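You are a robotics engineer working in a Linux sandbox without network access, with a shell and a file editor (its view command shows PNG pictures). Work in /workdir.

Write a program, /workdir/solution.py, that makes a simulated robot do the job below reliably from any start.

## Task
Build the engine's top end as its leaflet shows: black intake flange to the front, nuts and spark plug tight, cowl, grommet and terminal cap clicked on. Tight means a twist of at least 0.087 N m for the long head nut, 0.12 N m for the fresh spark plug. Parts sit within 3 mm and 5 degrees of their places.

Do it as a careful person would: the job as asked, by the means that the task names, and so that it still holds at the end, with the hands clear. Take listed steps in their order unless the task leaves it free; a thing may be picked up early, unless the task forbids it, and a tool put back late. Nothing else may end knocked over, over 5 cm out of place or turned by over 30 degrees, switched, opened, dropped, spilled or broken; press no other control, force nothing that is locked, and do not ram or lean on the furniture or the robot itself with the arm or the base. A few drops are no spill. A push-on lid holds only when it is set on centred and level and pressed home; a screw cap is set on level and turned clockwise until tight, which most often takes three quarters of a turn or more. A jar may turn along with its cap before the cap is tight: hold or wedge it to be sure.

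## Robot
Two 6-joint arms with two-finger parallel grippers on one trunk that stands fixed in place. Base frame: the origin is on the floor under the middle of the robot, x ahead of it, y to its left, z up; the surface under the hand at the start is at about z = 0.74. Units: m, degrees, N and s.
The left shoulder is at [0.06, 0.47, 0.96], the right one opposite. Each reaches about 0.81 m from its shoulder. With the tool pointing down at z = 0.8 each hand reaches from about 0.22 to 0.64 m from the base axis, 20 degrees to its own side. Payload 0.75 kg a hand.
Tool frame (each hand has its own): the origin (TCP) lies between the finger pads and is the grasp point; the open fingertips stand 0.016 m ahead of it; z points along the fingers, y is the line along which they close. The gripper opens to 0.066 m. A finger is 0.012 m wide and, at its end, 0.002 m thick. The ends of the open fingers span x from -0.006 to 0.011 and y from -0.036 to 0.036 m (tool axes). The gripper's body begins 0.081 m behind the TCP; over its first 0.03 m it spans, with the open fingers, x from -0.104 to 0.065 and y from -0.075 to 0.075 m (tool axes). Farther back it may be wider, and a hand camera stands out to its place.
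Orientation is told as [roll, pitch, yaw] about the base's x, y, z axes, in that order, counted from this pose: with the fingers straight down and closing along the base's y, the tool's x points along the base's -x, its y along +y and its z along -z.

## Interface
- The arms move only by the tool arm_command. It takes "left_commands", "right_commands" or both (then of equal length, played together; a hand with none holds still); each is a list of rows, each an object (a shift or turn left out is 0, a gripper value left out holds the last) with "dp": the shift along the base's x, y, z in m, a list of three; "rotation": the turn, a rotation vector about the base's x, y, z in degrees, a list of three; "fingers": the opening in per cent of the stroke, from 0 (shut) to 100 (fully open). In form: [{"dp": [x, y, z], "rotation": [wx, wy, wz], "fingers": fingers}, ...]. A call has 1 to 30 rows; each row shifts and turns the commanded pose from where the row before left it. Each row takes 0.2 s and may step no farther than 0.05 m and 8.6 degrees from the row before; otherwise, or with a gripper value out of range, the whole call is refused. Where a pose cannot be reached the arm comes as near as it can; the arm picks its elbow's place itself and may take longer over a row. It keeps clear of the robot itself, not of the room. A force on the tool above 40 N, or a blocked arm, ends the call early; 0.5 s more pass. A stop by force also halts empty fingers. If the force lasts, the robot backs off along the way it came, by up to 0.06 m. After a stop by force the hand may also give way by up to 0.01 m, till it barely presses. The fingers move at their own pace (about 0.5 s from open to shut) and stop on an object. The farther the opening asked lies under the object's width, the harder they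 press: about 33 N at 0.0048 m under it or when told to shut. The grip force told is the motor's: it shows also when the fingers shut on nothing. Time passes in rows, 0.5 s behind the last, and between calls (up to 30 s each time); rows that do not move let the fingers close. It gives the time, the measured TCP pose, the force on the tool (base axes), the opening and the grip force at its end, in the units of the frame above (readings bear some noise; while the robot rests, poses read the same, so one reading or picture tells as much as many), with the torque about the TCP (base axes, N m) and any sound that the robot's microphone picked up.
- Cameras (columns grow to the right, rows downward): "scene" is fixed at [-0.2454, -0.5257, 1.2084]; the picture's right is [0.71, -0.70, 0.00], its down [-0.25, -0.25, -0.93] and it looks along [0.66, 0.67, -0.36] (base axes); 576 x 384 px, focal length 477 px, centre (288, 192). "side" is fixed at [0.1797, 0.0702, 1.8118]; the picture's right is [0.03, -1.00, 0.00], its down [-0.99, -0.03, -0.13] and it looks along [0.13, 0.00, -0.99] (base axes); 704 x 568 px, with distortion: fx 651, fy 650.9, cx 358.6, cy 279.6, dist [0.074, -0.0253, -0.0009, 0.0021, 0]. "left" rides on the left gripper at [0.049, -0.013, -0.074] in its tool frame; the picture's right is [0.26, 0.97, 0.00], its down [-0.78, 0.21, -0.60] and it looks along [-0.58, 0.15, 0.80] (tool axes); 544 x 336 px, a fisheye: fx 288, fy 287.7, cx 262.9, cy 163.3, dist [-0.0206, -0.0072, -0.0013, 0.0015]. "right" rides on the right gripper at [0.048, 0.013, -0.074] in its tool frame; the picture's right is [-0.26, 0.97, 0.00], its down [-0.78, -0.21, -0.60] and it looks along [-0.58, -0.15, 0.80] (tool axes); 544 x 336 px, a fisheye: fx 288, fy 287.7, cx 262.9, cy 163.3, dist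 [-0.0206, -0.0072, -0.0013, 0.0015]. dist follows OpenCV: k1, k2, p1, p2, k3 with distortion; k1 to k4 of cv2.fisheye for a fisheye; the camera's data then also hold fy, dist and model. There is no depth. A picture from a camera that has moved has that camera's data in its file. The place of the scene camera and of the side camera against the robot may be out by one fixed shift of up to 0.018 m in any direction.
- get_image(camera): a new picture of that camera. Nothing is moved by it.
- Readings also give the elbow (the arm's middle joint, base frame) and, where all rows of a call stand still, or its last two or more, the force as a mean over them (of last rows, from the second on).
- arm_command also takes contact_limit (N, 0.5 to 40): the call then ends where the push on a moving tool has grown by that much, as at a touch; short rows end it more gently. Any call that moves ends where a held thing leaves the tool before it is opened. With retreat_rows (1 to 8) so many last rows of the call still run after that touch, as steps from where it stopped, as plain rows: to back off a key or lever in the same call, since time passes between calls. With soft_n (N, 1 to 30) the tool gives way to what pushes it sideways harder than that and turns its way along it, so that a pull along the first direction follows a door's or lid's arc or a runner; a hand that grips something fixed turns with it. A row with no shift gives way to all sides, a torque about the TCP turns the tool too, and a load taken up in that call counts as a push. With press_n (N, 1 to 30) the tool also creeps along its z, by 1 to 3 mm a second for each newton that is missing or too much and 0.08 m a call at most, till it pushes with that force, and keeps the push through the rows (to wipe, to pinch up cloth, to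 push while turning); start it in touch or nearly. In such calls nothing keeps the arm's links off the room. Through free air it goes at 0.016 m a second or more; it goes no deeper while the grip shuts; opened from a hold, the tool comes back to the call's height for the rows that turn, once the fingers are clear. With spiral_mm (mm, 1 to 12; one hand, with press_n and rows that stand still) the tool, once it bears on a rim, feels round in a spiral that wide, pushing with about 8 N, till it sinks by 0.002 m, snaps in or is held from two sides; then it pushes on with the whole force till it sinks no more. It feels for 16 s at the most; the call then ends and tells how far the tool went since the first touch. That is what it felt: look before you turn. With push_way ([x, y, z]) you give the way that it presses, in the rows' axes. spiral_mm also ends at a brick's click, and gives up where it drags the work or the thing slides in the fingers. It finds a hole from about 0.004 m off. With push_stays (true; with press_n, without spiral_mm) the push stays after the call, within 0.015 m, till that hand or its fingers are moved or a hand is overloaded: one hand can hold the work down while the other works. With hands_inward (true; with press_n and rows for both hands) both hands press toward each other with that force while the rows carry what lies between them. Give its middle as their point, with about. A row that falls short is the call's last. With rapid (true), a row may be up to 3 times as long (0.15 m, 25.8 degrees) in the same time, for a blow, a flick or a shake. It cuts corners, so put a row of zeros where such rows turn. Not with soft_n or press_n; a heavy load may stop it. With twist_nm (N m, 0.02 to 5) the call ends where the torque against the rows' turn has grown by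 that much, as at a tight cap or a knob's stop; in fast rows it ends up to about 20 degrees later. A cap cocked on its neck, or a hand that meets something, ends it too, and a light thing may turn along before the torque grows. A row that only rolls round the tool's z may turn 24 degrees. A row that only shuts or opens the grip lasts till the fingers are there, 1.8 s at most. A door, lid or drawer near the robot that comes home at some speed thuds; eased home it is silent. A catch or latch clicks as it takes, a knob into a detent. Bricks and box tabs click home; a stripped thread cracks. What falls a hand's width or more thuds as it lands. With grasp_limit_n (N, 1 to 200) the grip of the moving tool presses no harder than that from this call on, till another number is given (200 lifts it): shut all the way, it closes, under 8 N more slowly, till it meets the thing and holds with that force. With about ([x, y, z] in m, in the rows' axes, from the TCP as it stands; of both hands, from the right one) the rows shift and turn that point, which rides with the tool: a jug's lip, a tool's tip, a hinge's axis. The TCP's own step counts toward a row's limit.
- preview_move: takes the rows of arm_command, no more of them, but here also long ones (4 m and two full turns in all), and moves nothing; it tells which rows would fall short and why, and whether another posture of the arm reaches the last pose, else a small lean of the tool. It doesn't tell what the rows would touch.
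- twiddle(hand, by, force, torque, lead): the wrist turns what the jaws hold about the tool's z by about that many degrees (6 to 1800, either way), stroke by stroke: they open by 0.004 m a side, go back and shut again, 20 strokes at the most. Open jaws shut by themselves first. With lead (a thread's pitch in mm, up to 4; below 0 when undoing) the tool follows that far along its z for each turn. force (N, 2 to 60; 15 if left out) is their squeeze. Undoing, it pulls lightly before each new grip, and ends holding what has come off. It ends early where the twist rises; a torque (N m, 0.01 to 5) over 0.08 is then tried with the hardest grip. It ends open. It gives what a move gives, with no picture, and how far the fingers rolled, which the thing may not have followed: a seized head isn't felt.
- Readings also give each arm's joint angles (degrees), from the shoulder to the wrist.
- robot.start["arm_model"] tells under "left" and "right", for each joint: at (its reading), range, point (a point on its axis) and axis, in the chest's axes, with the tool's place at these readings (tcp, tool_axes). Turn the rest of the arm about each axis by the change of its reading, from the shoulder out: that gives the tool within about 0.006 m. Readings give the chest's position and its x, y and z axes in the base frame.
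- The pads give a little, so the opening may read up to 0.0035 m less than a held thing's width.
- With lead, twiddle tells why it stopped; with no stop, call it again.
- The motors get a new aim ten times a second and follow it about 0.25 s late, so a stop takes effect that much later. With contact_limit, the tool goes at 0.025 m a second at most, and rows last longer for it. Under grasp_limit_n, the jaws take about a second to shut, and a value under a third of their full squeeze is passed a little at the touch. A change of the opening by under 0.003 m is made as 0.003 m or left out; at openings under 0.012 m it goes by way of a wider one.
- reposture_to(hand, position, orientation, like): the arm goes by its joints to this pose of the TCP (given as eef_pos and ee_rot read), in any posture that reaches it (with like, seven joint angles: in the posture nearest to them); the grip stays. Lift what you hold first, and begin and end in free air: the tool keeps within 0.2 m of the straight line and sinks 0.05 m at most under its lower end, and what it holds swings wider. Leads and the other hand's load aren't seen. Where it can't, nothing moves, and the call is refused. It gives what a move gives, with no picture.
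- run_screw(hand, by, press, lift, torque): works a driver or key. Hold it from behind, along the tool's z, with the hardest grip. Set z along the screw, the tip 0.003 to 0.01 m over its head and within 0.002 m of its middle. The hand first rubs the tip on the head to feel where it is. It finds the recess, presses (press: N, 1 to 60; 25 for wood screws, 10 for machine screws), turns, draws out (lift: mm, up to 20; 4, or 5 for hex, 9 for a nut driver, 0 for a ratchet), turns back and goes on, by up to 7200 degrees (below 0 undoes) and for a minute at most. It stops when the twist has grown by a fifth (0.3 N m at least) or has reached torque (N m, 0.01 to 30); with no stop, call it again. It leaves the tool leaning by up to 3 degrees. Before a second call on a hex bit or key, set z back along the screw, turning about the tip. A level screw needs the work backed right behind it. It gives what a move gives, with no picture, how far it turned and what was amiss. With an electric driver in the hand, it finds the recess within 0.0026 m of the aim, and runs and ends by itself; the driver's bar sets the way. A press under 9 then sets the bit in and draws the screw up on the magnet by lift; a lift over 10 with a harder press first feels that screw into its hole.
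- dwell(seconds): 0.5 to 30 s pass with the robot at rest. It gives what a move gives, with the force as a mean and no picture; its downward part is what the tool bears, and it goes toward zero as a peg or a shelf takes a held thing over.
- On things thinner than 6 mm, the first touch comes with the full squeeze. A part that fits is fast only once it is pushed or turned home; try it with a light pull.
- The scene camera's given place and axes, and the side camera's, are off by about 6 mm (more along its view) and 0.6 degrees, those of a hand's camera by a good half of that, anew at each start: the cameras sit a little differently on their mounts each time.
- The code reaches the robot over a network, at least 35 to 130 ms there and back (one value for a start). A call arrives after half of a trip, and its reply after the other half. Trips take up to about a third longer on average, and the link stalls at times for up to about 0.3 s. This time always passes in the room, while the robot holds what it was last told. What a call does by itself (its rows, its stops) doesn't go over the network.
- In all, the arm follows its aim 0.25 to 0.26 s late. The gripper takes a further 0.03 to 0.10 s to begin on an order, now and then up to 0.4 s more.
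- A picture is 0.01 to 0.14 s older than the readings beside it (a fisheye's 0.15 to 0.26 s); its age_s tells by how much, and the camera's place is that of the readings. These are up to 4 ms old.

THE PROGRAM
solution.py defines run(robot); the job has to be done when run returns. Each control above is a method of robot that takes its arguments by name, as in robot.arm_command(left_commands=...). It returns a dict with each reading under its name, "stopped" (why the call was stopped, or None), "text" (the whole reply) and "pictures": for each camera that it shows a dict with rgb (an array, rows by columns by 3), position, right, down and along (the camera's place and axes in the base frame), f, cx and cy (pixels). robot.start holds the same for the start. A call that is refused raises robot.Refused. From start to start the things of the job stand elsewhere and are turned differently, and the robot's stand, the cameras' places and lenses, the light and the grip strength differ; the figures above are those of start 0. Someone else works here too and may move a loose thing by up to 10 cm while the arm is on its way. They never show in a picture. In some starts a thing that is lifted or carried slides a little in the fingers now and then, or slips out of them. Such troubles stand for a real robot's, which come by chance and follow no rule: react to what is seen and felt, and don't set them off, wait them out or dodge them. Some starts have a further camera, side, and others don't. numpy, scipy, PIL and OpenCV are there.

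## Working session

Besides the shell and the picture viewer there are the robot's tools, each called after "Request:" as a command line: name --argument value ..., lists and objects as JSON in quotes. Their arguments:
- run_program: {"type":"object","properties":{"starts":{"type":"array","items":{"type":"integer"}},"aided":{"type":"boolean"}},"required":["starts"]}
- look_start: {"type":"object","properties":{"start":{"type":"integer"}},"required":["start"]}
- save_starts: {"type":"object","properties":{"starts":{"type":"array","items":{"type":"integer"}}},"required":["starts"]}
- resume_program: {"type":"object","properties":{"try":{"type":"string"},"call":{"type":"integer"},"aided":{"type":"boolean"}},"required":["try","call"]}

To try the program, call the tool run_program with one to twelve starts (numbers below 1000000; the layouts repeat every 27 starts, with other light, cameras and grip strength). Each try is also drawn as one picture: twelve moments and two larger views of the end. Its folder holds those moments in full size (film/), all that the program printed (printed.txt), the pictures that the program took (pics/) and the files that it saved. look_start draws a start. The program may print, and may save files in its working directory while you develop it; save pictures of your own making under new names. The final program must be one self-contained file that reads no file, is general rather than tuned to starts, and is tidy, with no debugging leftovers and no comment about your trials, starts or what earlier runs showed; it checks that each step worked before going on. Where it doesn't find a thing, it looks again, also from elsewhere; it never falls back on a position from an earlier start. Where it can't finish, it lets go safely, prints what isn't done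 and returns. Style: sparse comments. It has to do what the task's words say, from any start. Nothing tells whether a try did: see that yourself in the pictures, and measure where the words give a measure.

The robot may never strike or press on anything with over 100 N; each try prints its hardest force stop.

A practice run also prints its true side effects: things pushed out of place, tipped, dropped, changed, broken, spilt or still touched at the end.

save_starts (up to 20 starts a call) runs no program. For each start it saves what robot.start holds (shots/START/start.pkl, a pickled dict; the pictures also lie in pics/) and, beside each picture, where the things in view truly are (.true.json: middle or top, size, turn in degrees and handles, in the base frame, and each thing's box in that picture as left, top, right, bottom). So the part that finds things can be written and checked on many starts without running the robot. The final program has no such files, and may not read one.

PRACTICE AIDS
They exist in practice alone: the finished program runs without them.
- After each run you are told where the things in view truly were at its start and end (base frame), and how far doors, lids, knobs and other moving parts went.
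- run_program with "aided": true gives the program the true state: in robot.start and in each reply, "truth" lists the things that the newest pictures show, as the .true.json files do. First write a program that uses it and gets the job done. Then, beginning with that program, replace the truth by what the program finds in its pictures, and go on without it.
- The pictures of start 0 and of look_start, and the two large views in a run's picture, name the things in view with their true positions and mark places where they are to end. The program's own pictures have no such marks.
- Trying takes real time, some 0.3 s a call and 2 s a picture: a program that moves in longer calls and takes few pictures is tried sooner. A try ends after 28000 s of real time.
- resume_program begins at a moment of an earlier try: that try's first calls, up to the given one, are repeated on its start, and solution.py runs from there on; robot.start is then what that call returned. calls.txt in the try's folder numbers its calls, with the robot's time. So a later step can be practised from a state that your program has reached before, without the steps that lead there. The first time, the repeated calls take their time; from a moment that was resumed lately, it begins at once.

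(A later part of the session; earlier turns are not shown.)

```bash
cd /workdir/w; cat src/g_find.py
```

```text
# ---------------------------------------------------------------- finding things

CELL = 2
GROUND = np.stack(np.meshgrid(*[np.arange(c, c + n, CELL) for c, n in zip(Relief.CORNER, Relief.SIZE)], indexing='ij'), -1)


def cell(point):
    return tuple(np.clip(np.round((point[:2] - Relief.CORNER) / CELL).astype(int), 0, np.array(GROUND.shape[:2]) - 1))


def footprints(views):
    """The cells of the table that the views show, and those of them where something stands."""
    seen, bare = np.zeros((2,) + GROUND.shape[:2])
    for view in views:
        near = norm(GROUND - view.eye[:2]) < 330
        points = np.c_[GROUND[near], np.full(near.sum(), 3)]
        uv, weight = view.project(points), norm(points - view.eye) ** -2.0
        seen[near] += weight * view.shows(uv)
        bare[near] += weight * view.at(view.bare, uv)
    return seen > 0, (seen > 0) & (bare <= 0.35 * seen)


def covered(bodies, margin=0):
    mask = np.zeros(GROUND.shape[:2], np.uint8)
    for body in bodies:
        for solid in body.shape.solids:
            cells = (carry(body.pose, solid.corners)[:, :2] - Relief.CORNER) / CELL
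            cv2.fillConvexPoly(mask, cv2.convexHull(np.round(cells[:, ::-1]).astype(np.int32)), 1)
    return widened(mask, margin // CELL) > 0


def neighbours(bodies, point, reach=130):
    return [body for body in bodies if norm(body.pose[:2, 3] - point[:2]) < reach]


def views_of(part, views, bodies, count):
    """The nearest views that show the middle of a part. Only the engine can hide a big one."""
    point = part.middle
    around = point + np.r_[np.eye(3), -np.eye(3)] * 4
    blockers = neighbours(bodies if part.kind.radius < 15 else neighbours(bodies, np.zeros(2), 10), point, 110)
    views = (view for view in sorted(views, key=lambda view: norm(view.eye - point)) if view.shows(view.project(around)).all())
    views = list(islice((view for view in views if not any(hidden(body, around[2:3], view.eye).any() for body in blockers)), count))
    return [view for view in views if norm(view.eye - point) < 1.6 * norm(views[0].eye - point) + 30]


def play(kind):
    return min(7 + kind.radius / 5, 14)


def box_grid(step, *reaches):
    return np.stack(np.meshgrid(*[square_grid(reach, step)[0, :, 1] for reach in reaches], indexing='ij'), -1)


def slid(part, views, blockers, grid, lenient=0.0, far=1e6):
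    """Shifts a part to the point of this grid where its edges match the views best, and not too far. Gives that match."""
    total, count, axes = np.zeros(grid.shape[:3]), 10, (part.pose @ inverse(part.local))[:3, :3]
    for view in views:
        edges = view.outline(part, blockers)
        if len(edges) > 8:
            here, *moved = view.project(part.middle + np.r_[np.zeros((1, 3)), axes.T])
            scores = view.matches(part.pose, edges, grid @ (moved - here))
            total += len(edges) * (scores + lenient * (maximum_filter(scores, 3) - scores))
            count += len(edges)
    best = (total / count - norm(grid) / far).argmax()
    part.local = shift(*grid.reshape(-1, 3)[best]) @ part.local
    return total.flat[best] / count


def search(part, views, blockers, guesses, grid, loose):
    """Finds a part near one of these poses, the nearer to the first the likelier. Gives the share of its edges that show."""
    pairs, reaches = [(view, part) for view in views], (7, 5, 4, 3, 2, 2) * (part.kind is not WASHER) + (1.5, 1.5)
    far = 3.6 * max(part.kind.radius, part.kind.height) if part.parent else 150

    def doubt():
        return norm(offset(part.local, guesses[0]) / spread(300, far))

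    def fitted(guess):
        part.local = guess
        support = share(refine(pairs, {part: (guess, loose)}, blockers, reaches)[0])
        return support - doubt(), support, part.local

    def moved(guess):
        part.local = guess
        return slid(part, views, blockers, grid, far=1.5 * far) - doubt() / 1.5, part.local
    fits = [fitted(guesses[0])]
    if part.parent is None or fits[0][0] < part.kind.sure + 0.2:
        fits += [fitted(pose) for _, pose in sorted(map(moved, guesses), key=lambda m: -m[0])[:5]]
    _, support, part.local = max(fits, key=lambda f: f[0] - (part.parent is not None and not between_pads(part.shape, f[2], views[0].gap)))
    return support


def fit(part, views, blockers, loose, reach=0, anchors=()):
    """Fits a resting part to the views. Gives the share of its edges that they confirm."""
    free = {view.hand: (view.hand.local, spread(0.12, 0.5)) for view in views}
    free[part] = part.local, loose
    pairs = dict.fromkeys((view, body) for view in views for body in [part, *anchors])
    support, _ = refine(pairs, free, blockers, (9, 7, 6, 5)[4 - reach:] + (4, 3, 2, 1.5, 1.5))
    return share({pair: value for pair, value in support.items() if pair[1] is part})


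def has_its_colour(part, views):
    """Whether the middling colour just inside a part's edges is that of its kind."""
    tints = [np.zeros((1, 3))]
    for view in views:
        edges = view.outline(part)
        P = carry(part.pose, edges[:, :3])
        side = unit(np.cross(P - view.eye, edges[:, 3:] @ part.pose[:3, :3].T))
        P = np.r_[P + 1.5 * side, P - 1.5 * side]
        tints.append(view.at(view.tints, view.project(P[hidden(part, P + 60 * unit(P - view.eye), view.eye)])))
    wanted = part.kind.tint
    return (np.abs(np.median(np.concatenate(tints), 0) - wanted) < [0.7, 0.15, 0.12] + [0, 0.3, 0.45] * np.abs(wanted)).all()


def mark_evidence(part, views, blockers):
    """Above 0 where the views show a part's mark on the side where its frame has it."""
    place, reverse, weights, level = MARKS[part.kind]
    total = 0.0
    for side, T in (1, part.pose @ place), (-1, part.pose @ reverse @ place):
        spot = carry(T, [(x, y, 0) for x, y in circle(2, count=4)])
        for view in views:
            facing, uv = unit(view.eye - T[:3, 3]) @ T[:3, 2], view.project(spot)
            if facing > 0.3 and view.shows(uv).all() and not any(hidden(b, spot, view.eye).any() for b in blockers if b is not part):
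                total += side * facing * np.clip(view.at(view.tints, uv).mean(0) @ weights - level, -0.3, 0.6)
    return total


def placements(kind, rests, ground):
    """Every place where a thing of this kind could rest on these cells, roughly."""
    half = int(max(kind.radius, kind.height) / CELL) + 2
    i, j = cell(np.zeros(2))
    for rest in rests:
        outline = covered([Part(kind, rest)])[i - half:i + half + 1, j - half:j + half + 1].astype(np.float32)
        cover = cv2.filter2D(ground.astype(np.float32), -1, outline / outline.sum(), borderType=cv2.BORDER_CONSTANT)
        points, cover = GROUND[cover > 0.5], cv2.GaussianBlur(cover, (0, 0), 2)[cover > 0.5]
        while len(points):
            point = points[cover.argmax()]
            yield shift(*point) @ rest
            others = np.abs(points - point).max(1) > 1.3 * play(kind)
            others &= (cover > min(cover.max() - 0.1, 0.62 if kind.lies else 1)) | (norm(points - point) > 0.8 * half * CELL)
            points, cover = points[others], cover[others]


def rests_on(part, relief):
    """Whether a small part would lie on what is under it, neither sunk into it nor in the air."""
    points = carry(part.pose, part.shape.corners * [0.6, 0.6, 1])
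    return part.kind.radius > 15 or relief.depth(points, 0) < 2.5 and relief.depth(points - [0, 0, 4 + part.kind.height / 8], 0) > 0


def draped(kind, poses, relief):
    """These poses let down onto the relief, each leaning as far as that brings its middle lower. Those that would topple are left out."""
    leans, points = LEANS[::1 if kind.radius > 15 else 5], kind.shape.edges[::len(kind.shape.edges) // 90 + 1, :3]
    for T in poses:
        middle = shift(*carry(T, [0, 0, kind.height / 2]))
        leaning = middle @ leans @ inverse(middle) @ T
        rises = relief.depth(carry(leaning, points) - [0, 0, 50], 0) - 50
        if lean(leans[rises.argmin()]) < 22.5:
            yield shift(z=rises.min()) @ leaning[rises.argmin()]


def perched(kind, poses, relief):
    """These poses raised to each height that the relief has round them."""
    for T in poses:
        around = carry(T, [0, 0, kind.height / 2]) * [1, 1, 0] + box_grid(2, 6, 6, 0).reshape(-1, 1, 3)
        heights, counts = np.unique(relief.depth(around, 0).round(), return_counts=True)
        yield from (shift(z=z) @ T for z in heights[counts > 5])


def detect(kind, poses, views, bodies, allowed, count=1):
    """The best things of this kind that the views show near these poses, each with the share of its edges that show."""
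    parts, grid = [Part(kind, pose) for pose in poses], box_grid(play(kind) / 11.01, play(kind), play(kind), 0)

    def match(part, looks):
        return slid(part, views_of(part, views, bodies, looks), neighbours(bodies, part.middle, 90) * (kind is RAILS), grid, 0.5)
    if len(parts) > 300 * count:
        parts = sorted(parts, key=lambda part: -match(Part(kind, part.pose), 1))[:150 * count]
    fitted, hands = [], [view.hand.local for view in views]
    for part in sorted(parts, key=lambda part: -match(part, 3))[:100 * count]:
        if len(fitted) < 6 + 5 * count and sum(norm(part.middle - other.middle) < 8 for _, other in fitted) < 5 and allowed(part):
            seen_by = views_of(part, views, bodies, 4)
            loose = spread([6, 6, 5] if kind.height < 3 else [1.5, 1.5, 5], [3, 3, 0.6])
            fitted.append((fit(part, seen_by, neighbours(bodies, part.middle), loose) if seen_by else 0, part))
            for view, hand in zip(views, hands):
                view.hand.local = hand
    best = []
    for support, part in sorted(fitted, key=lambda f: -f[0]):
        if support > part.sure and allowed(part) and all(norm((part.middle - other.middle)[:2]) > 1.5 * kind.radius for _, other in best):
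            best.append((support, part))
    return best[:count]


def opened(mask, radius):
    disc = cv2.getStructuringElement(cv2.MORPH_ELLIPSE, (2 * (radius // CELL) + 1,) * 2)
    return cv2.morphologyEx(mask.astype(np.uint8), cv2.MORPH_OPEN, disc) > 0


def without_shadows(taken, known):
    """The taken cells but for the known ones and the scraps that hang on to these."""
    labels = cv2.connectedComponents(opened(taken & ~known, 4).astype(np.uint8))[1]
    scraps = np.unique(labels[widened(known.astype(np.uint8), 2) > 0])
    scraps = scraps[(scraps > 0) & (np.bincount(labels.ravel())[scraps] < 300)]
    return taken & ~known & ~np.isin(labels, scraps)


def bulky(taken):
    """The cells of things that are much bigger than a nut."""
    labels = cv2.connectedComponents(opened(taken, 4).astype(np.uint8))[1]
    return (labels > 0) & (np.bincount(labels.ravel())[labels] > 400)


def behind_the_rim(taken):
    x, y = np.moveaxis(GROUND, -1, 0)
    rim = (taken[:, np.abs(y[0]) < 300].mean(1) > 0.8) & (x[:, 0] < -180)
    return x > x[rim, 0].max(initial=-999)


def on_table(taken):
    """The cells that belong neither to the table's surroundings nor to a leaflet."""
    vast = cv2.morphologyEx(taken.astype(np.uint8), cv2.MORPH_OPEN, np.ones((41, 61), np.uint8))
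    return (widened(vast, 7) == 0) & behind_the_rim(taken)


def clutter_heights(unknown, body_front):
    """Heights to keep above, for cells that hold unknown things: wider things count as higher, and leaflets lean back."""
    x = GROUND[..., 0]
    things = (opened(unknown, 4) & behind_the_rim(unknown)).astype(np.uint8)
    heights = np.where(things, np.minimum(8 + 2.3 * CELL * cv2.distanceTransform(things, cv2.DIST_L2, 3), 60), -0.5)
    walls = cv2.morphologyEx(things * (x > 100), cv2.MORPH_CLOSE, np.ones((1, 41), np.uint8))
    walls = np.maximum.accumulate(cv2.morphologyEx(walls, cv2.MORPH_OPEN, np.ones((11, 61), np.uint8)), 0)
    heights = np.where(walls, np.clip(2.3 * CELL * np.cumsum(walls, 0), heights, 280), heights)
    heights[x < body_front] = 98
    return np.kron(heights, np.ones((CELL, CELL))).astype(np.float32)
```

```bash
cd /workdir/w; cat src/n_run.py
```

```text
# ---------------------------------------------------------------- the job

CENTRED_ON = {PLUG: HEAD, COWL: HEAD, GROMMET: COWL, CAP: PLUG}


class Job:
    TRIES = 16

    def __init__(self, robot):
        self.rig = Rig(robot)
        self.bench, self.seats = Bench(self.rig), seats()

    def get_ready(self):
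        for arm in self.rig.arms:
            arm.move(arm.parked)
        for arm in self.rig.arms:
            for distance, roll in (400, 40), (340, -40), (450, 0):
                if fit_fingers(arm) and find_engine(arm, self.bench.engine, distance) and calibrate(arm, self.bench.engine):
                    break
                sweep(arm, arc(arm.q, arm.parked + [0, 0, 0, 0, 0, roll]))
            else:
                raise Trouble(f'the {arm.side} camera could not find the engine')
            self.bench.park(arm)
        self.bench.survey(Bench.WHOLE)

    def deliver(self, seat):
        planners = [Planner(self.bench, part, seat) for part in self.bench.find(seat.kind)]
        if not planners:
            raise Missing(f'the {seat.kind.name} cannot be found')
        self.convey(min(planners, key=lambda p: min(p.at_rest(arm).min() for arm in self.rig.arms) - 100 * p.part.staged))

    def convey(self, planner, aside=False):
        """Takes a part one leg of its way: to a place for a new grip, or to its seat. A part that hems it in is put aside first."""
        bench, part, kind, seat, looked = self.bench, planner.part, planner.kind, planner.seat, {}
        cost, arm, way, twin, stage = planner.first_leg(aside)
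        while arm not in looked:
            looked[arm] = bench.examine(arm, part)
            cost, arm, way, twin, stage = planner.first_leg(aside)
        if not aside and planner.at_rest(arm).min() > 300 and (other := bench.next_to(part)):
            self.convey(Planner(bench, other, next(s for s in self.seats if s.kind is other.kind and not s.done)), aside=True)
            return
        if cost > 2000:
            raise Trouble(f'no arm can take the {kind.name}')
        bench.park(self.rig.other(arm))
        pick(bench, arm, part, way, twin, looked[arm])
        grip = inverse(part.local)[None], kind.widths[[way]]
        if stage is not None:
            set_down(bench, arm, stage[planner.at_stage(arm, stage, *grip).argmin()])
            part.staged = True
            return
        poses, cost = planner.at_seat(arm, *grip)
        watcher = lower(bench, arm, seat, poses[cost.argmin()])
        release(arm)
        seat.part, part.mounted = part, True
        arm.fingers(WIDE)
        self.check(seat, [arm.look()] + ([watcher.look()] if watcher else []))

    def close_looks(self, seat):
        """A picture of the seat from each arm."""
        views, relief = [], self.bench.relief()
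        for arm in self.rig.arms:
            self.bench.park(self.rig.other(arm))
            arm.fingers(WIDE)
            views.append(self.bench.vantage(arm, seat.pose[:3, 3] + [0, 0, 5], 130 + seat.kind.radius, 35, 0, relief))
        return [view for view in views if view]

    def check(self, seat, views=(), enough=0.36):
        """Gives the height of the seat's part over it. Where it is not on its seat, it counts as loose again or as lost."""
        part, kind, stack = seat.part, seat.kind, self.bench.stack()
        support = find_on_seat(seat, views, stack) if views else 0
        if support < 0.5 or not seat.is_met():
            log('doubt %.2f' % support, (part.pose - seat.pose)[:3, 3].round(1), round(lean(part.pose)))
            views = list(views) + self.close_looks(seat)
            support = find_on_seat(seat, views, stack)
        shot(views, stack, part)
        miss = (part.pose - seat.pose)[:3, 3]
        log('check', kind.name, '%.2f' % support, miss.round(1), 'lean %.1f yaw %.0f' % (lean(part.pose), heading(part.pose[:, 0])), error_of(part))
        seen = support > enough
        if not (seen and seat.is_met()):
            seat.part, part.mounted = None, False
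            if not seen:
                self.bench.forget(part, dropped=True)
            raise Trouble(f'the {kind.name} is not on its seat')
        aside = miss[:2] * (kind not in (WASHER, NUT))
        part.local = shift(*aside, miss[2] * (miss[2] > 2.2 and kind.height > 3)) @ seat.pose @ turn('z', heading(part.pose[:, 0]))
        return miss[2]

    def secure(self, seat):
        """Tightens the seat's part or clicks it on, where it needs that. True once it holds."""
        if seat.lead:
            tight = tighten(self.bench, seat)
            return self.check(seat) < 2.2 and tight
        if seat.kind in PRESS_GAP:
            for limit in 27, 34:
                press_home(self.bench, seat, limit)
                if self.rig.clicks > seat.clicks:
                    break
            self.check(seat)
            if self.rig.clicks == seat.clicks:
                seat.part.mounted, seat.part = False, None
                return False
        return True

    def free_hands(self, seat):
        """After trouble: sets down what is still held, or writes it off as lost."""
        for arm in self.rig.arms:
            part = arm.held
            if part and not arm.slipped:
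                if norm(part.pose[:2, 3]) < 50:
                    lift(arm, max(seat.clear + 14 - part.foot, 5))
                planner, grip = Planner(self.bench, part, seat), (inverse(part.local)[None], np.array([arm.gap]))
                poses = np.concatenate(list(planner.stages()) or [part.pose[None]])
                cost = planner.at_stage(arm, poses, *grip)[:, 0] + 0.02 * norm(poses[:, :2, 3] - part.pose[:2, 3])
                cost += sum(500 * (norm(poses[:, :2, 3] - spot) < 70 + part.kind.radius) for spot in self.rig.bumps)
                set_down(self.bench, arm, poses[cost.argmin()], look=False)
            elif part:
                part.local, part.parent, arm.held, arm.slipped = part.pose, None, None, False
                arm.fingers(arm.held_gap + 8)
                lift(arm, 30)
                if part.kind is seat.kind and norm(part.pose[:2, 3]) < (4 if part.kind in GASKETS else 60):
                    part.local = shift(z=seat.drop) @ seat.pose @ turn('z', heading(part.pose[:, 0]))
                    seat.part, part.mounted = part, True
                    self.check(seat, enough=0.47)
                else:
                    self.bench.forget(part, dropped=True)
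            elif depth := self.bench.relief().reach_depth(arm, arm.q, 2):
                arm.fingers(arm.gap + 4)
                lift(arm, min(depth, 60) + 10)

    def mount(self, seat):
        below = [s.part for s in self.seats if s.done and s.kind is CENTRED_ON.get(seat.kind)]
        if below:
            seat.pose[:2, 3] = below[0].pose[:2, 3]
        for _ in range(self.TRIES):
            try:
                self.free_hands(seat)
                self.bench.look_into_bumps()
                if seat.part is None:
                    seat.clicks = self.rig.clicks
                    self.deliver(seat)
                if seat.part and self.secure(seat):
                    seat.done, self.bench.tried = True, []
                    return
            except Missing:
                raise
            except MISHAPS as trouble:
                log('TROUBLE', trouble, '' if isinstance(trouble, Trouble) else 'BUG ' + traceback.format_exc())
                print(f'Trying again: {trouble}.')
        raise Trouble(f'the {seat.kind.name} could not be fitted')

    def stand_clear(self):
        seat = next((seat for seat in self.seats if not seat.done), self.seats[-1])
        for step in [lambda: self.free_hands(seat)] * 2 + [lambda arm=arm: self.bench.park(arm) for arm in self.rig.arms]:
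            try:
                step()
            except MISHAPS as trouble:
                print(f'While standing clear: {trouble}.')


def run(robot):
    job = Job(robot)
    try:
        job.get_ready()
        for seat in job.seats:
            job.mount(seat)
    except MISHAPS as trouble:
        print(f'Stopped: {trouble}.')
    job.stand_clear()
    left = [seat.kind.name for seat in job.seats if not seat.done]
    print('Not done: ' + ', '.join(left) + '.' if left else 'The top end is built.')
```

```bash
cd /workdir/w; cat src/m_hands.py
```

```text
# ---------------------------------------------------------------- handling

PINCH = {WASHER: (3.0, 6), BASE_GASKET: (1.8, 3), COPPER_GASKET: (1.8, 1)}
TIGHTENING_GRIP = {NUT: 26, PLUG: 20}
PRESS_GAP = {COWL: 30.7, GROMMET: 27.5, CAP: 3.0}


def between_pads(shape, grip, gap):
    """Whether a shape that sat like this in the hand would touch the pads."""
    x, y, z = (carry(grip, shape.edges[:, :3]) - TIP).T
    return ((np.abs(y) > gap / 2 - 1.5) & (z < 0.5) & (x > 0.36 * z - 5.5) & (x < 5.5 - 0.2 * z)).any()


def swivels(part):
    """A held part's pose in the hand, and the poses that it may have turned to."""
    pivot = shift(*TIP - [0, 0, 3])
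    tilts = pivot @ turn('y', sorted(range(-48, 49, 6), key=abs)) @ inverse(pivot)
    return np.concatenate([tilts @ part.local @ turn('z', yaw) for yaw in ((0, 30) if part.kind.period == 60 else (0,))])


def register(views, anchors, blockers, fingers=None):
    """Finds the hands of these views against the anchors. Barrel and head have some play on the studs while these show."""
    free = {view.hand: (view.hand.local, spread(0.25, 0.8)) for view in views}
    kinds = [getattr(body, 'kind', None) for body in anchors]
    if NUT not in kinds and len(views) > 1:
        free.update({body: (body.local, spread([0.01, 0.01, 0.3], [0.3, 0.3, 0.01])) for body, kind in zip(anchors, kinds) if kind in (BARREL, HEAD)})
    pairs = [(view, body) for view in views for body in anchors] + [(view, fingers) for view in views[1:] if fingers]
    refine(pairs, free, blockers, (7, 5, 4, 3, 2, 1.5))
    return pairs, free


def measure(arm, watcher, anchors):
    """Finds the hand against the anchors, and the held part in the hand."""
    part, before, own = arm.held, arm.held.local, arm.look()
    views = [own] + ([watcher.look()] if watcher else [])
    part.parent, fingers = own.hand, Frame(np.eye(4), hand_shape(own.gap), own.hand)
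    known, free = register(views, anchors, [fingers, part], fingers)
    give = 0.3 if part.kind is WASHER else 1.5
    pairs, loose, reach = [(view, part) for view in views], spread([2, 5, 2], [give, 0.7, give]), 3 + part.kind.radius / 3
    search(part, views, anchors + [fingers], swivels(part), box_grid(reach / 14, reach, 0.8, reach), loose)
    free[part] = part.local, loose
    support = refine(known + pairs, free, [fingers], (1.5, 1.5, 1.5))[0]
    shot(views, [part, fingers] + anchors, part)
    log('measure', ' '.join('%.2f/%d' % support[k] for k in pairs), 'anchors', ' '.join('%.2f' % share({k: v for k, v in support.items() if k[0] is w and k[1] is not part} or {0: (0, 0)}) for w in views), 'hand', offset(own.hand.local, free[own.hand][0]).round(1), 'grip', offset(part.local, before).round(1), 'at', part.pose[:3, 3].round(1), 'lean %.1f gap %.1f' % (lean(part.pose), own.gap), 'F', arm.reading('force').round(), error_of(part))
    part.parent = arm
    for view in views:
        view.arm.trust(view)
    if share({pair: support[pair] for pair in pairs}) < 0.3:
        part.local = before
        raise Trouble(f'the {part.kind.name} does not show in the fingers')


def lift(arm, height):
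    arm.steer(shift(z=height) @ arm.hand)


def release(arm):
    part = arm.held
    arm.relax()
    part.local, part.parent, arm.held = part.pose, None, None
    arm.fingers(arm.gap + 9)
    lift(arm, max(carry(part.pose, part.shape.corners)[:, 2].max() - carry(arm.hand, TIP)[2], 0) + 16)


def come_down(arm, T, away):
    """Lowers the open fingers to T. Where they land on something, they try again a step further away."""
    for k in range(4):
        miss = arm.land(T, 5 + 3 * norm(away))
        if miss[2] > 3.6:
            T = shift(*away) @ T
        if norm(miss[:2]) < 1.3 and -2 < miss[2] < 1.2 + 1.2 * min(k, 2) or miss[2] > 10:
            break


def touch_down(arm, T):
    """Rests the fingertips on the surface at T."""
    depth = 1.8
    for _ in range(5):
        miss = arm.land(shift(z=-depth) @ T, 3.5 + depth)
        if miss[2] < 0.9:
            depth += 0.8
        elif norm(miss[:2]) < 1.2:
            break


def shut_on(arm, kind, width, pinch):
    if pinch:
        squeeze, force = PINCH[kind]
        arm.shove(TIP, [0, 0, -5])
        arm.fingers(width - squeeze, 200)  # with the limit at once, the fingers would stall on the surface
        arm.fingers(0, force)
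    else:
        arm.fingers(width - 5.5 if kind is GROMMET else 0, kind.squeeze)


def pick(bench, arm, part, way, twin, views):
    kind, relief = part.kind, bench.relief()
    grasp, width, pinch = kind.tools[way], kind.widths[way], kind.pinched[way]
    T = part.pose @ twin @ grasp
    rise = max(relief.reach_depth(arm, arm.calibration.joints(T), 6), carry(part.pose, part.shape.corners)[:, 2].max() - carry(T, TIP)[2]) + 12
    travel(arm, arm.reach(shift(z=rise) @ T), relief)
    view, around = arm.look(), neighbours(bench.bodies(), part.middle)
    fit(part, views + [view], around, spread(2, 1.5))
    part.settle()
    support, count = refine([(view, part)], {}, around, (1.5,))[0][view, part]
    log('last look %.2f/%d' % (support, count), offset(view.hand.local, arm.hand).round(1), error_of(part))
    if support < 0.6 * part.sure and count > 15 and not part.doubted:
        shot([view], [part], part)
        part.doubted = True
        raise Trouble(f'the {kind.name} seems to have moved')
    arm.trust(view)
    part.local = part.local @ twin
    T = part.pose @ grasp
    if kind.lies:
        T = shift(z=np.clip(0.5 - carry(T, finger_skin(round(width) + 8, 4))[:, 2].min(), 0, 2.5)) @ T
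    arm.fingers(width + (5.5 if pinch else 8))
    arm.steer(shift(z=11) @ T)
    bench.tried.append(T)
    if pinch:
        touch_down(arm, T)
    else:
        come_down(arm, T, 1.7 * part.pose[:2, 2] * np.sign(part.pose[2, 2]) * (kind is WASHER))
    height = arm.miss(T)[2]
    if height < 3.6:
        shut_on(arm, kind, width, pinch)
    log('gap %.1f for' % arm.gap, width, 'force', arm.reading('grip_force'), 'miss', arm.miss(T).round(1))
    if not width - (8 if kind is GROMMET else 5) < arm.gap < width + 2 + 0.1 * width * (kind.period == 60) or arm.reading('grip_force') < 1.5:
        arm.fingers(width + 8)
        lift(arm, rise)
        raise arm.bumped() if height > 12 else Trouble(f'the fingers missed the {kind.name}')
    on_engine = part.foot > DECK - 10
    part.local = inverse(arm.hand) @ part.pose
    part.local[1, 3] = inverse(grasp)[1, 3]
    part.parent, part.doubted, arm.held, arm.held_gap = arm, False, part, arm.gap
    lift(arm, bench.relief().depth(part.pose[None, :3, 3], 30) + 12 if on_engine else rise + 8)


def set_down(bench, arm, goal, look=True):
    part, relief = arm.held, bench.relief()

    def lowest():
        T = goal @ inverse(part.local)
        fingers = carry(T, finger_skin(round(arm.gap) + 3, 4))
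        return shift(z=max(relief.depth(fingers, 0), relief.arm_depth(arm, arm.joints(T)) - 2)) @ T
    travel(arm, arm.reach(shift(z=22) @ lowest()), relief)
    if look and part.kind is not WASHER:
        measure(arm, None, neighbours(bench.bodies(), goal[:3, 3], 110))
    arm.land(shift(z=-1) @ lowest(), 6)
    log('set down', offset(part.pose, goal).round(1), 'F', arm.reading('force').round(), 'miss', arm.miss(lowest()).round(1))
    if arm.miss(lowest())[2] > 11:
        trouble = arm.bumped()
        arm.relax()
        lift(arm, 30)
        raise trouble
    release(arm)
    part.local = shift(*(part.middle - carry(goal, [0, 0, part.kind.height / 2]))[:2]) @ goal


def watch(bench, arm, poses):
    """Puts the other arm where its camera has a good view of the held part as this arm brings it to these poses."""
    part, watcher, relief = arm.held, bench.rig.other(arm), bench.relief()
    target = carry(poses[0], [0, 0, min(part.kind.height / 2, 8)])
    views, grid = camera_poses(watcher, target, [170, 200, 240], np.arange(10, 61, 10),
                               heading(target - watcher.base[:3, 3]) + np.arange(-60, 61, 15), [-40, 0, 40])
    Q, hand = watcher.calibration.joints(views), poses[0] @ inverse(part.local)
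    ok = np.flatnonzero(joint_margin(Q) > 4)
    for pose in poses:
        ok = ok[apart(watcher, Q[ok], arm, arm.calibration.joints(pose @ inverse(part.local))) > 15] if len(ok) else ok
    ok = ok[relief.reach_depth(watcher, Q[ok], 10) == 0] if len(ok) else ok
    if not len(ok):
        return None
    own = unit(target - carry(hand, arm.mount[:3, 3]))
    blockers = [Frame(hand, hand_shape(arm.gap))] + bench.stack()
    points = carry(poses[0], part.shape.edges[::len(part.shape.edges) // 60 + 1, :3])
    cost = {}
    for i in ok:
        if tuple(grid[i, :3]) not in cost:
            eye = carry(views[i], watcher.mount[:3, 3])
            cost[tuple(grid[i, :3])] = (100 * np.any([hidden(body, points, eye) for body in blockers], 0).mean()
                                        + 40 * (unit(target - eye) @ own) ** 2 + 0.15 * grid[i, 0] + 0.4 * abs(grid[i, 1] - 28))
    for i in sorted(ok, key=lambda i: cost[tuple(grid[i, :3])] + 0.1 * abs(grid[i, 3]))[:12:2]:
        if route(watcher, Q[i], relief)[1] < 3:
            log('watch', grid[i].round(), round(cost[tuple(grid[i, :3])]))
            travel(watcher, Q[i], relief)
            return watcher
    return None


def swing(arm, pose, tool, start, end):
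    """Joint readings that carry the tool clockwise round a part's axis, from one angle to another."""
    angles = np.linspace(start, end, int(abs(end - start) / 7.6) + 2)[1:]
    return [q for q in arm.joints(pose @ turn('z', -angles) @ tool) if joint_margin(q) > -4]


def has_entered(part, seat, top):
    depth, aside, slant = top - part.foot, norm((part.pose - seat.pose)[:2, 3]), lean(part.pose)
    if part.kind is WASHER:
        return depth > 0.6 + 0.5 * aside + 0.06 * slant and aside < 2 and slant < 20
    spare = depth - min(top - seat.z - seat.drop - 2.3, 2)
    return spare > 0 and aside < min(1.8 + 0.4 * spare, 2.8 if part.kind.radius < 15 else 5) and slant < 7


def lower(bench, arm, seat, goal):
    """Brings the held part over its seat and threads it down to where it can be let go. Gives the arm that watched."""
    part, stack, end = arm.held, bench.stack(), seat.z + seat.drop

    def at(z, aside=(0, 0)):
        yaw = heading((part.pose if part.kind.period in (0, 60) else goal)[:, 0])
        return shift(*goal[:2, 3] + aside, z) @ turn('z', yaw)

    def descend(z):
        for stop in np.linspace(part.foot, z, max(int((part.foot - z + 28) / 30), 0) + 1)[1:]:
            arm.steer(at(stop) @ inverse(part.local))
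            measure(arm, watcher, stack)
            if part.foot > stop + 8:
                raise Trouble(f'the {part.kind.name} sticks on its way down')

    grip = part.local
    travel(arm, arm.reach(shift(z=seat.clear + 16 - goal[2, 3]) @ goal @ inverse(grip)), bench.relief())
    watcher = watch(bench, arm, [at(seat.gates[0][0] + 8), at(seat.clear + 16), goal] + [goal @ turn('z', -60)] * bool(seat.lead))
    measure(arm, watcher, stack)
    for top, bottom in seat.gates:
        descend(top + 9)
        for k in range(8):
            if lean(inverse(grip) @ part.local) > 22:
                raise Trouble(f'the {part.kind.name} has turned in the fingers')
            aside = 0.35 * np.sqrt(k) * np.array([np.cos(2.4 * k), np.sin(2.4 * k)])
            T, height = at(bottom, aside) @ inverse(part.local), top + 3.5 - bottom
            log('hover', k)
            if top == seat.gates[0][0]:
                arm.land(T, height, 0.6)
            else:
                arm.step(shift(z=height) @ T)
                arm.step(T)
            if seat.lead:
                arm.follow(swing(arm, at(bottom + 1), inverse(part.local), 0, 60))
            elif part.kind.squeeze > 20:
                arm.feel(T)
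            measure(arm, watcher, stack)
            if has_entered(part, seat, top):
                break
            lift(arm, top + 6 - part.foot)
            if seat.lead and part.foot < top:  # the thread holds it
                break
        else:
            raise Trouble(f'the {part.kind.name} does not go on')
    if not seat.lead:
        descend(end)
    return watcher


def find_on_seat(seat, views, stack):
    """Finds the seat's part on or just over its seat. Gives the share of its edges that the best two views show."""
    part, loose = seat.part, spread([1.5, 1.5, 5], 1)
    register(views, [body for body in stack if body is not part], [part])
    level = seat.pose @ turn('z', heading(part.pose[:, 0]))
    guesses = [level, part.pose]
    if seat.lead:
        guesses += list(level @ turn('z', np.array([15, 30, 45])))
    if part.kind is WASHER:
        guesses += [level @ turn('z', way) @ turn('y', angle) @ turn('z', -way) for angle in (18, 33) for way in range(0, 360, 45)]
        stack, loose = stack + [Frame(seat.pose, Shape(rod(4.4, -0.5, 12)))], spread([2, 2, 5], 0.4)  # its hole tells nothing
    search(part, views, stack, guesses, box_grid(0.4, 1.2, 1.2, seat.drop / 2 + 1.5) + [0, 0, seat.drop / 2 + 1], loose)
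    support = refine([(view, part) for view in views], {}, stack, (1.5,))[0]
    return share(dict(sorted(support.items(), key=lambda item: share(dict([item])))[-2:]))


def best_tool(bench, part, place, tools, widths, costs, stroke=False):
    """The arm, the turn about a place and the tool that suit best for working on a mounted part."""
    relief, options = bench.relief([part]), []
    for arm in bench.rig.arms:
        cost = effort(arm, place @ EVERY_15[:, None] @ tools, widths, 30, relief, relief) + costs
        cost = over_a_stroke(cost) if stroke else cost
        options.append((cost.min(), arm, *np.unravel_index(cost.argmin(), cost.shape)))
    cost, arm, i, way = min(options, key=lambda option: option[0])
    log('best tool', arm.side, round(cost), 'yaw', 15 * i, 'tilt %.0f' % lean(tools[way] @ DOWN))
    if np.isinf(cost):
        raise Trouble(f'no arm can work on the {part.kind.name}')
    return arm, EVERY_15[i], way


def approach(bench, arm, T):
    """Brings the empty hand over T and finds it there against the engine."""
    bench.park(bench.rig.other(arm))
    arm.fingers(WIDE)
    relief = bench.relief()
    travel(arm, arm.reach(shift(z=relief.reach_depth(arm, arm.calibration.joints(T), 6) + 14) @ T), relief)
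    bench.learn(arm.look())


def tighten(bench, seat):
    """Runs a nut or plug down in strokes of a sixth of a turn. Once it is tight, the fingers ride up on its corners."""
    part, kind = seat.part, seat.kind
    flats = kind.widths[0]
    ways = kind.widths == flats
    z, tools = min(part.foot, seat.z + seat.drop), kind.tools[ways]
    arm, yaw, way = best_tool(bench, part, seat.pose, tools, kind.widths[ways] + 2, kind.costs[ways], stroke=True)
    tool, opening = tools[way], flats + 9.5

    def place():
        return shift(z=z - seat.z) @ seat.pose @ yaw
    begin = (heading(yaw[:, 0]) - heading(part.pose[:, 0])) % 60
    approach(bench, arm, place() @ turn('z', -begin) @ tool)
    arm.fingers(opening)
    arm.steer(place() @ turn('z', -begin) @ tool)
    arm.follow([0] + swing(arm, place(), tool, begin, 60) + [opening] + swing(arm, place(), tool, 60, 0), grasp_limit_n=12)
    narrowest, stalls, gaps = flats - 0.3, 0, [0]
    for stroke in range(int(6 * seat.drop / seat.lead) + 30):
        if norm(arm.miss(place() @ tool)) > 1.2:
            arm.step(place() @ tool)
        pause = 53 if stroke % 2 else 23
        arm.follow([0] + swing(arm, place(), tool, 0, pause), grasp_limit_n=TIGHTENING_GRIP[kind] if stalls else 12)
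        gaps.append(arm.gap)
        arm.follow(swing(arm, place(), tool, pause, 60) + [opening] + swing(arm, place(), tool, 60, 0))
        stalls = stalls + 1 if max(gaps[-2:]) > narrowest + 0.055 * flats else 0
        narrowest, z = min(narrowest, gaps[-1]), max(z - seat.lead / 6, seat.z)
        if stalls == 5 or gaps[-1] < flats - 3:
            break
    log('strokes', len(gaps), ' '.join('%.1f' % g for g in gaps))
    lift(arm, kind.height + 10)
    part.local = place()
    return stalls == 5


def press_home(bench, seat, limit):
    """Presses on the top of a part with both fingertips."""
    part, gap = seat.part, PRESS_GAP[seat.kind]
    corner, tilts = TIP + [4.7, 0, 0], np.arange(12, 61, 6)
    tools = tool_pose((0, 0, part.kind.height), 0, tilts) @ shift(*-corner)
    place = shift(*part.pose[:3, 3])
    arm, yaw, way = best_tool(bench, part, place, tools, np.full(len(tools), gap - 7), 0.5 * tilts)
    T = place @ yaw @ tools[way]
    approach(bench, arm, T)
    arm.fingers(gap)
    arm.steer(shift(z=11) @ T)
    arm.land(shift(z=-1) @ T, 6, 0.6)
    for _ in range(16):
        force, miss = arm.reading('force'), carry(arm.hand, corner) - carry(T, corner)
        log('press', miss.round(1), force.round(), bench.rig.clicks)
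        if force[2] > (20 if bench.rig.clicks > seat.clicks else limit) or miss[2] < -9 or not arm.shove(corner, np.r_[0.4 * force[:2], -3.5]):
            break
    arm.relax()
    lift(arm, 30)
```

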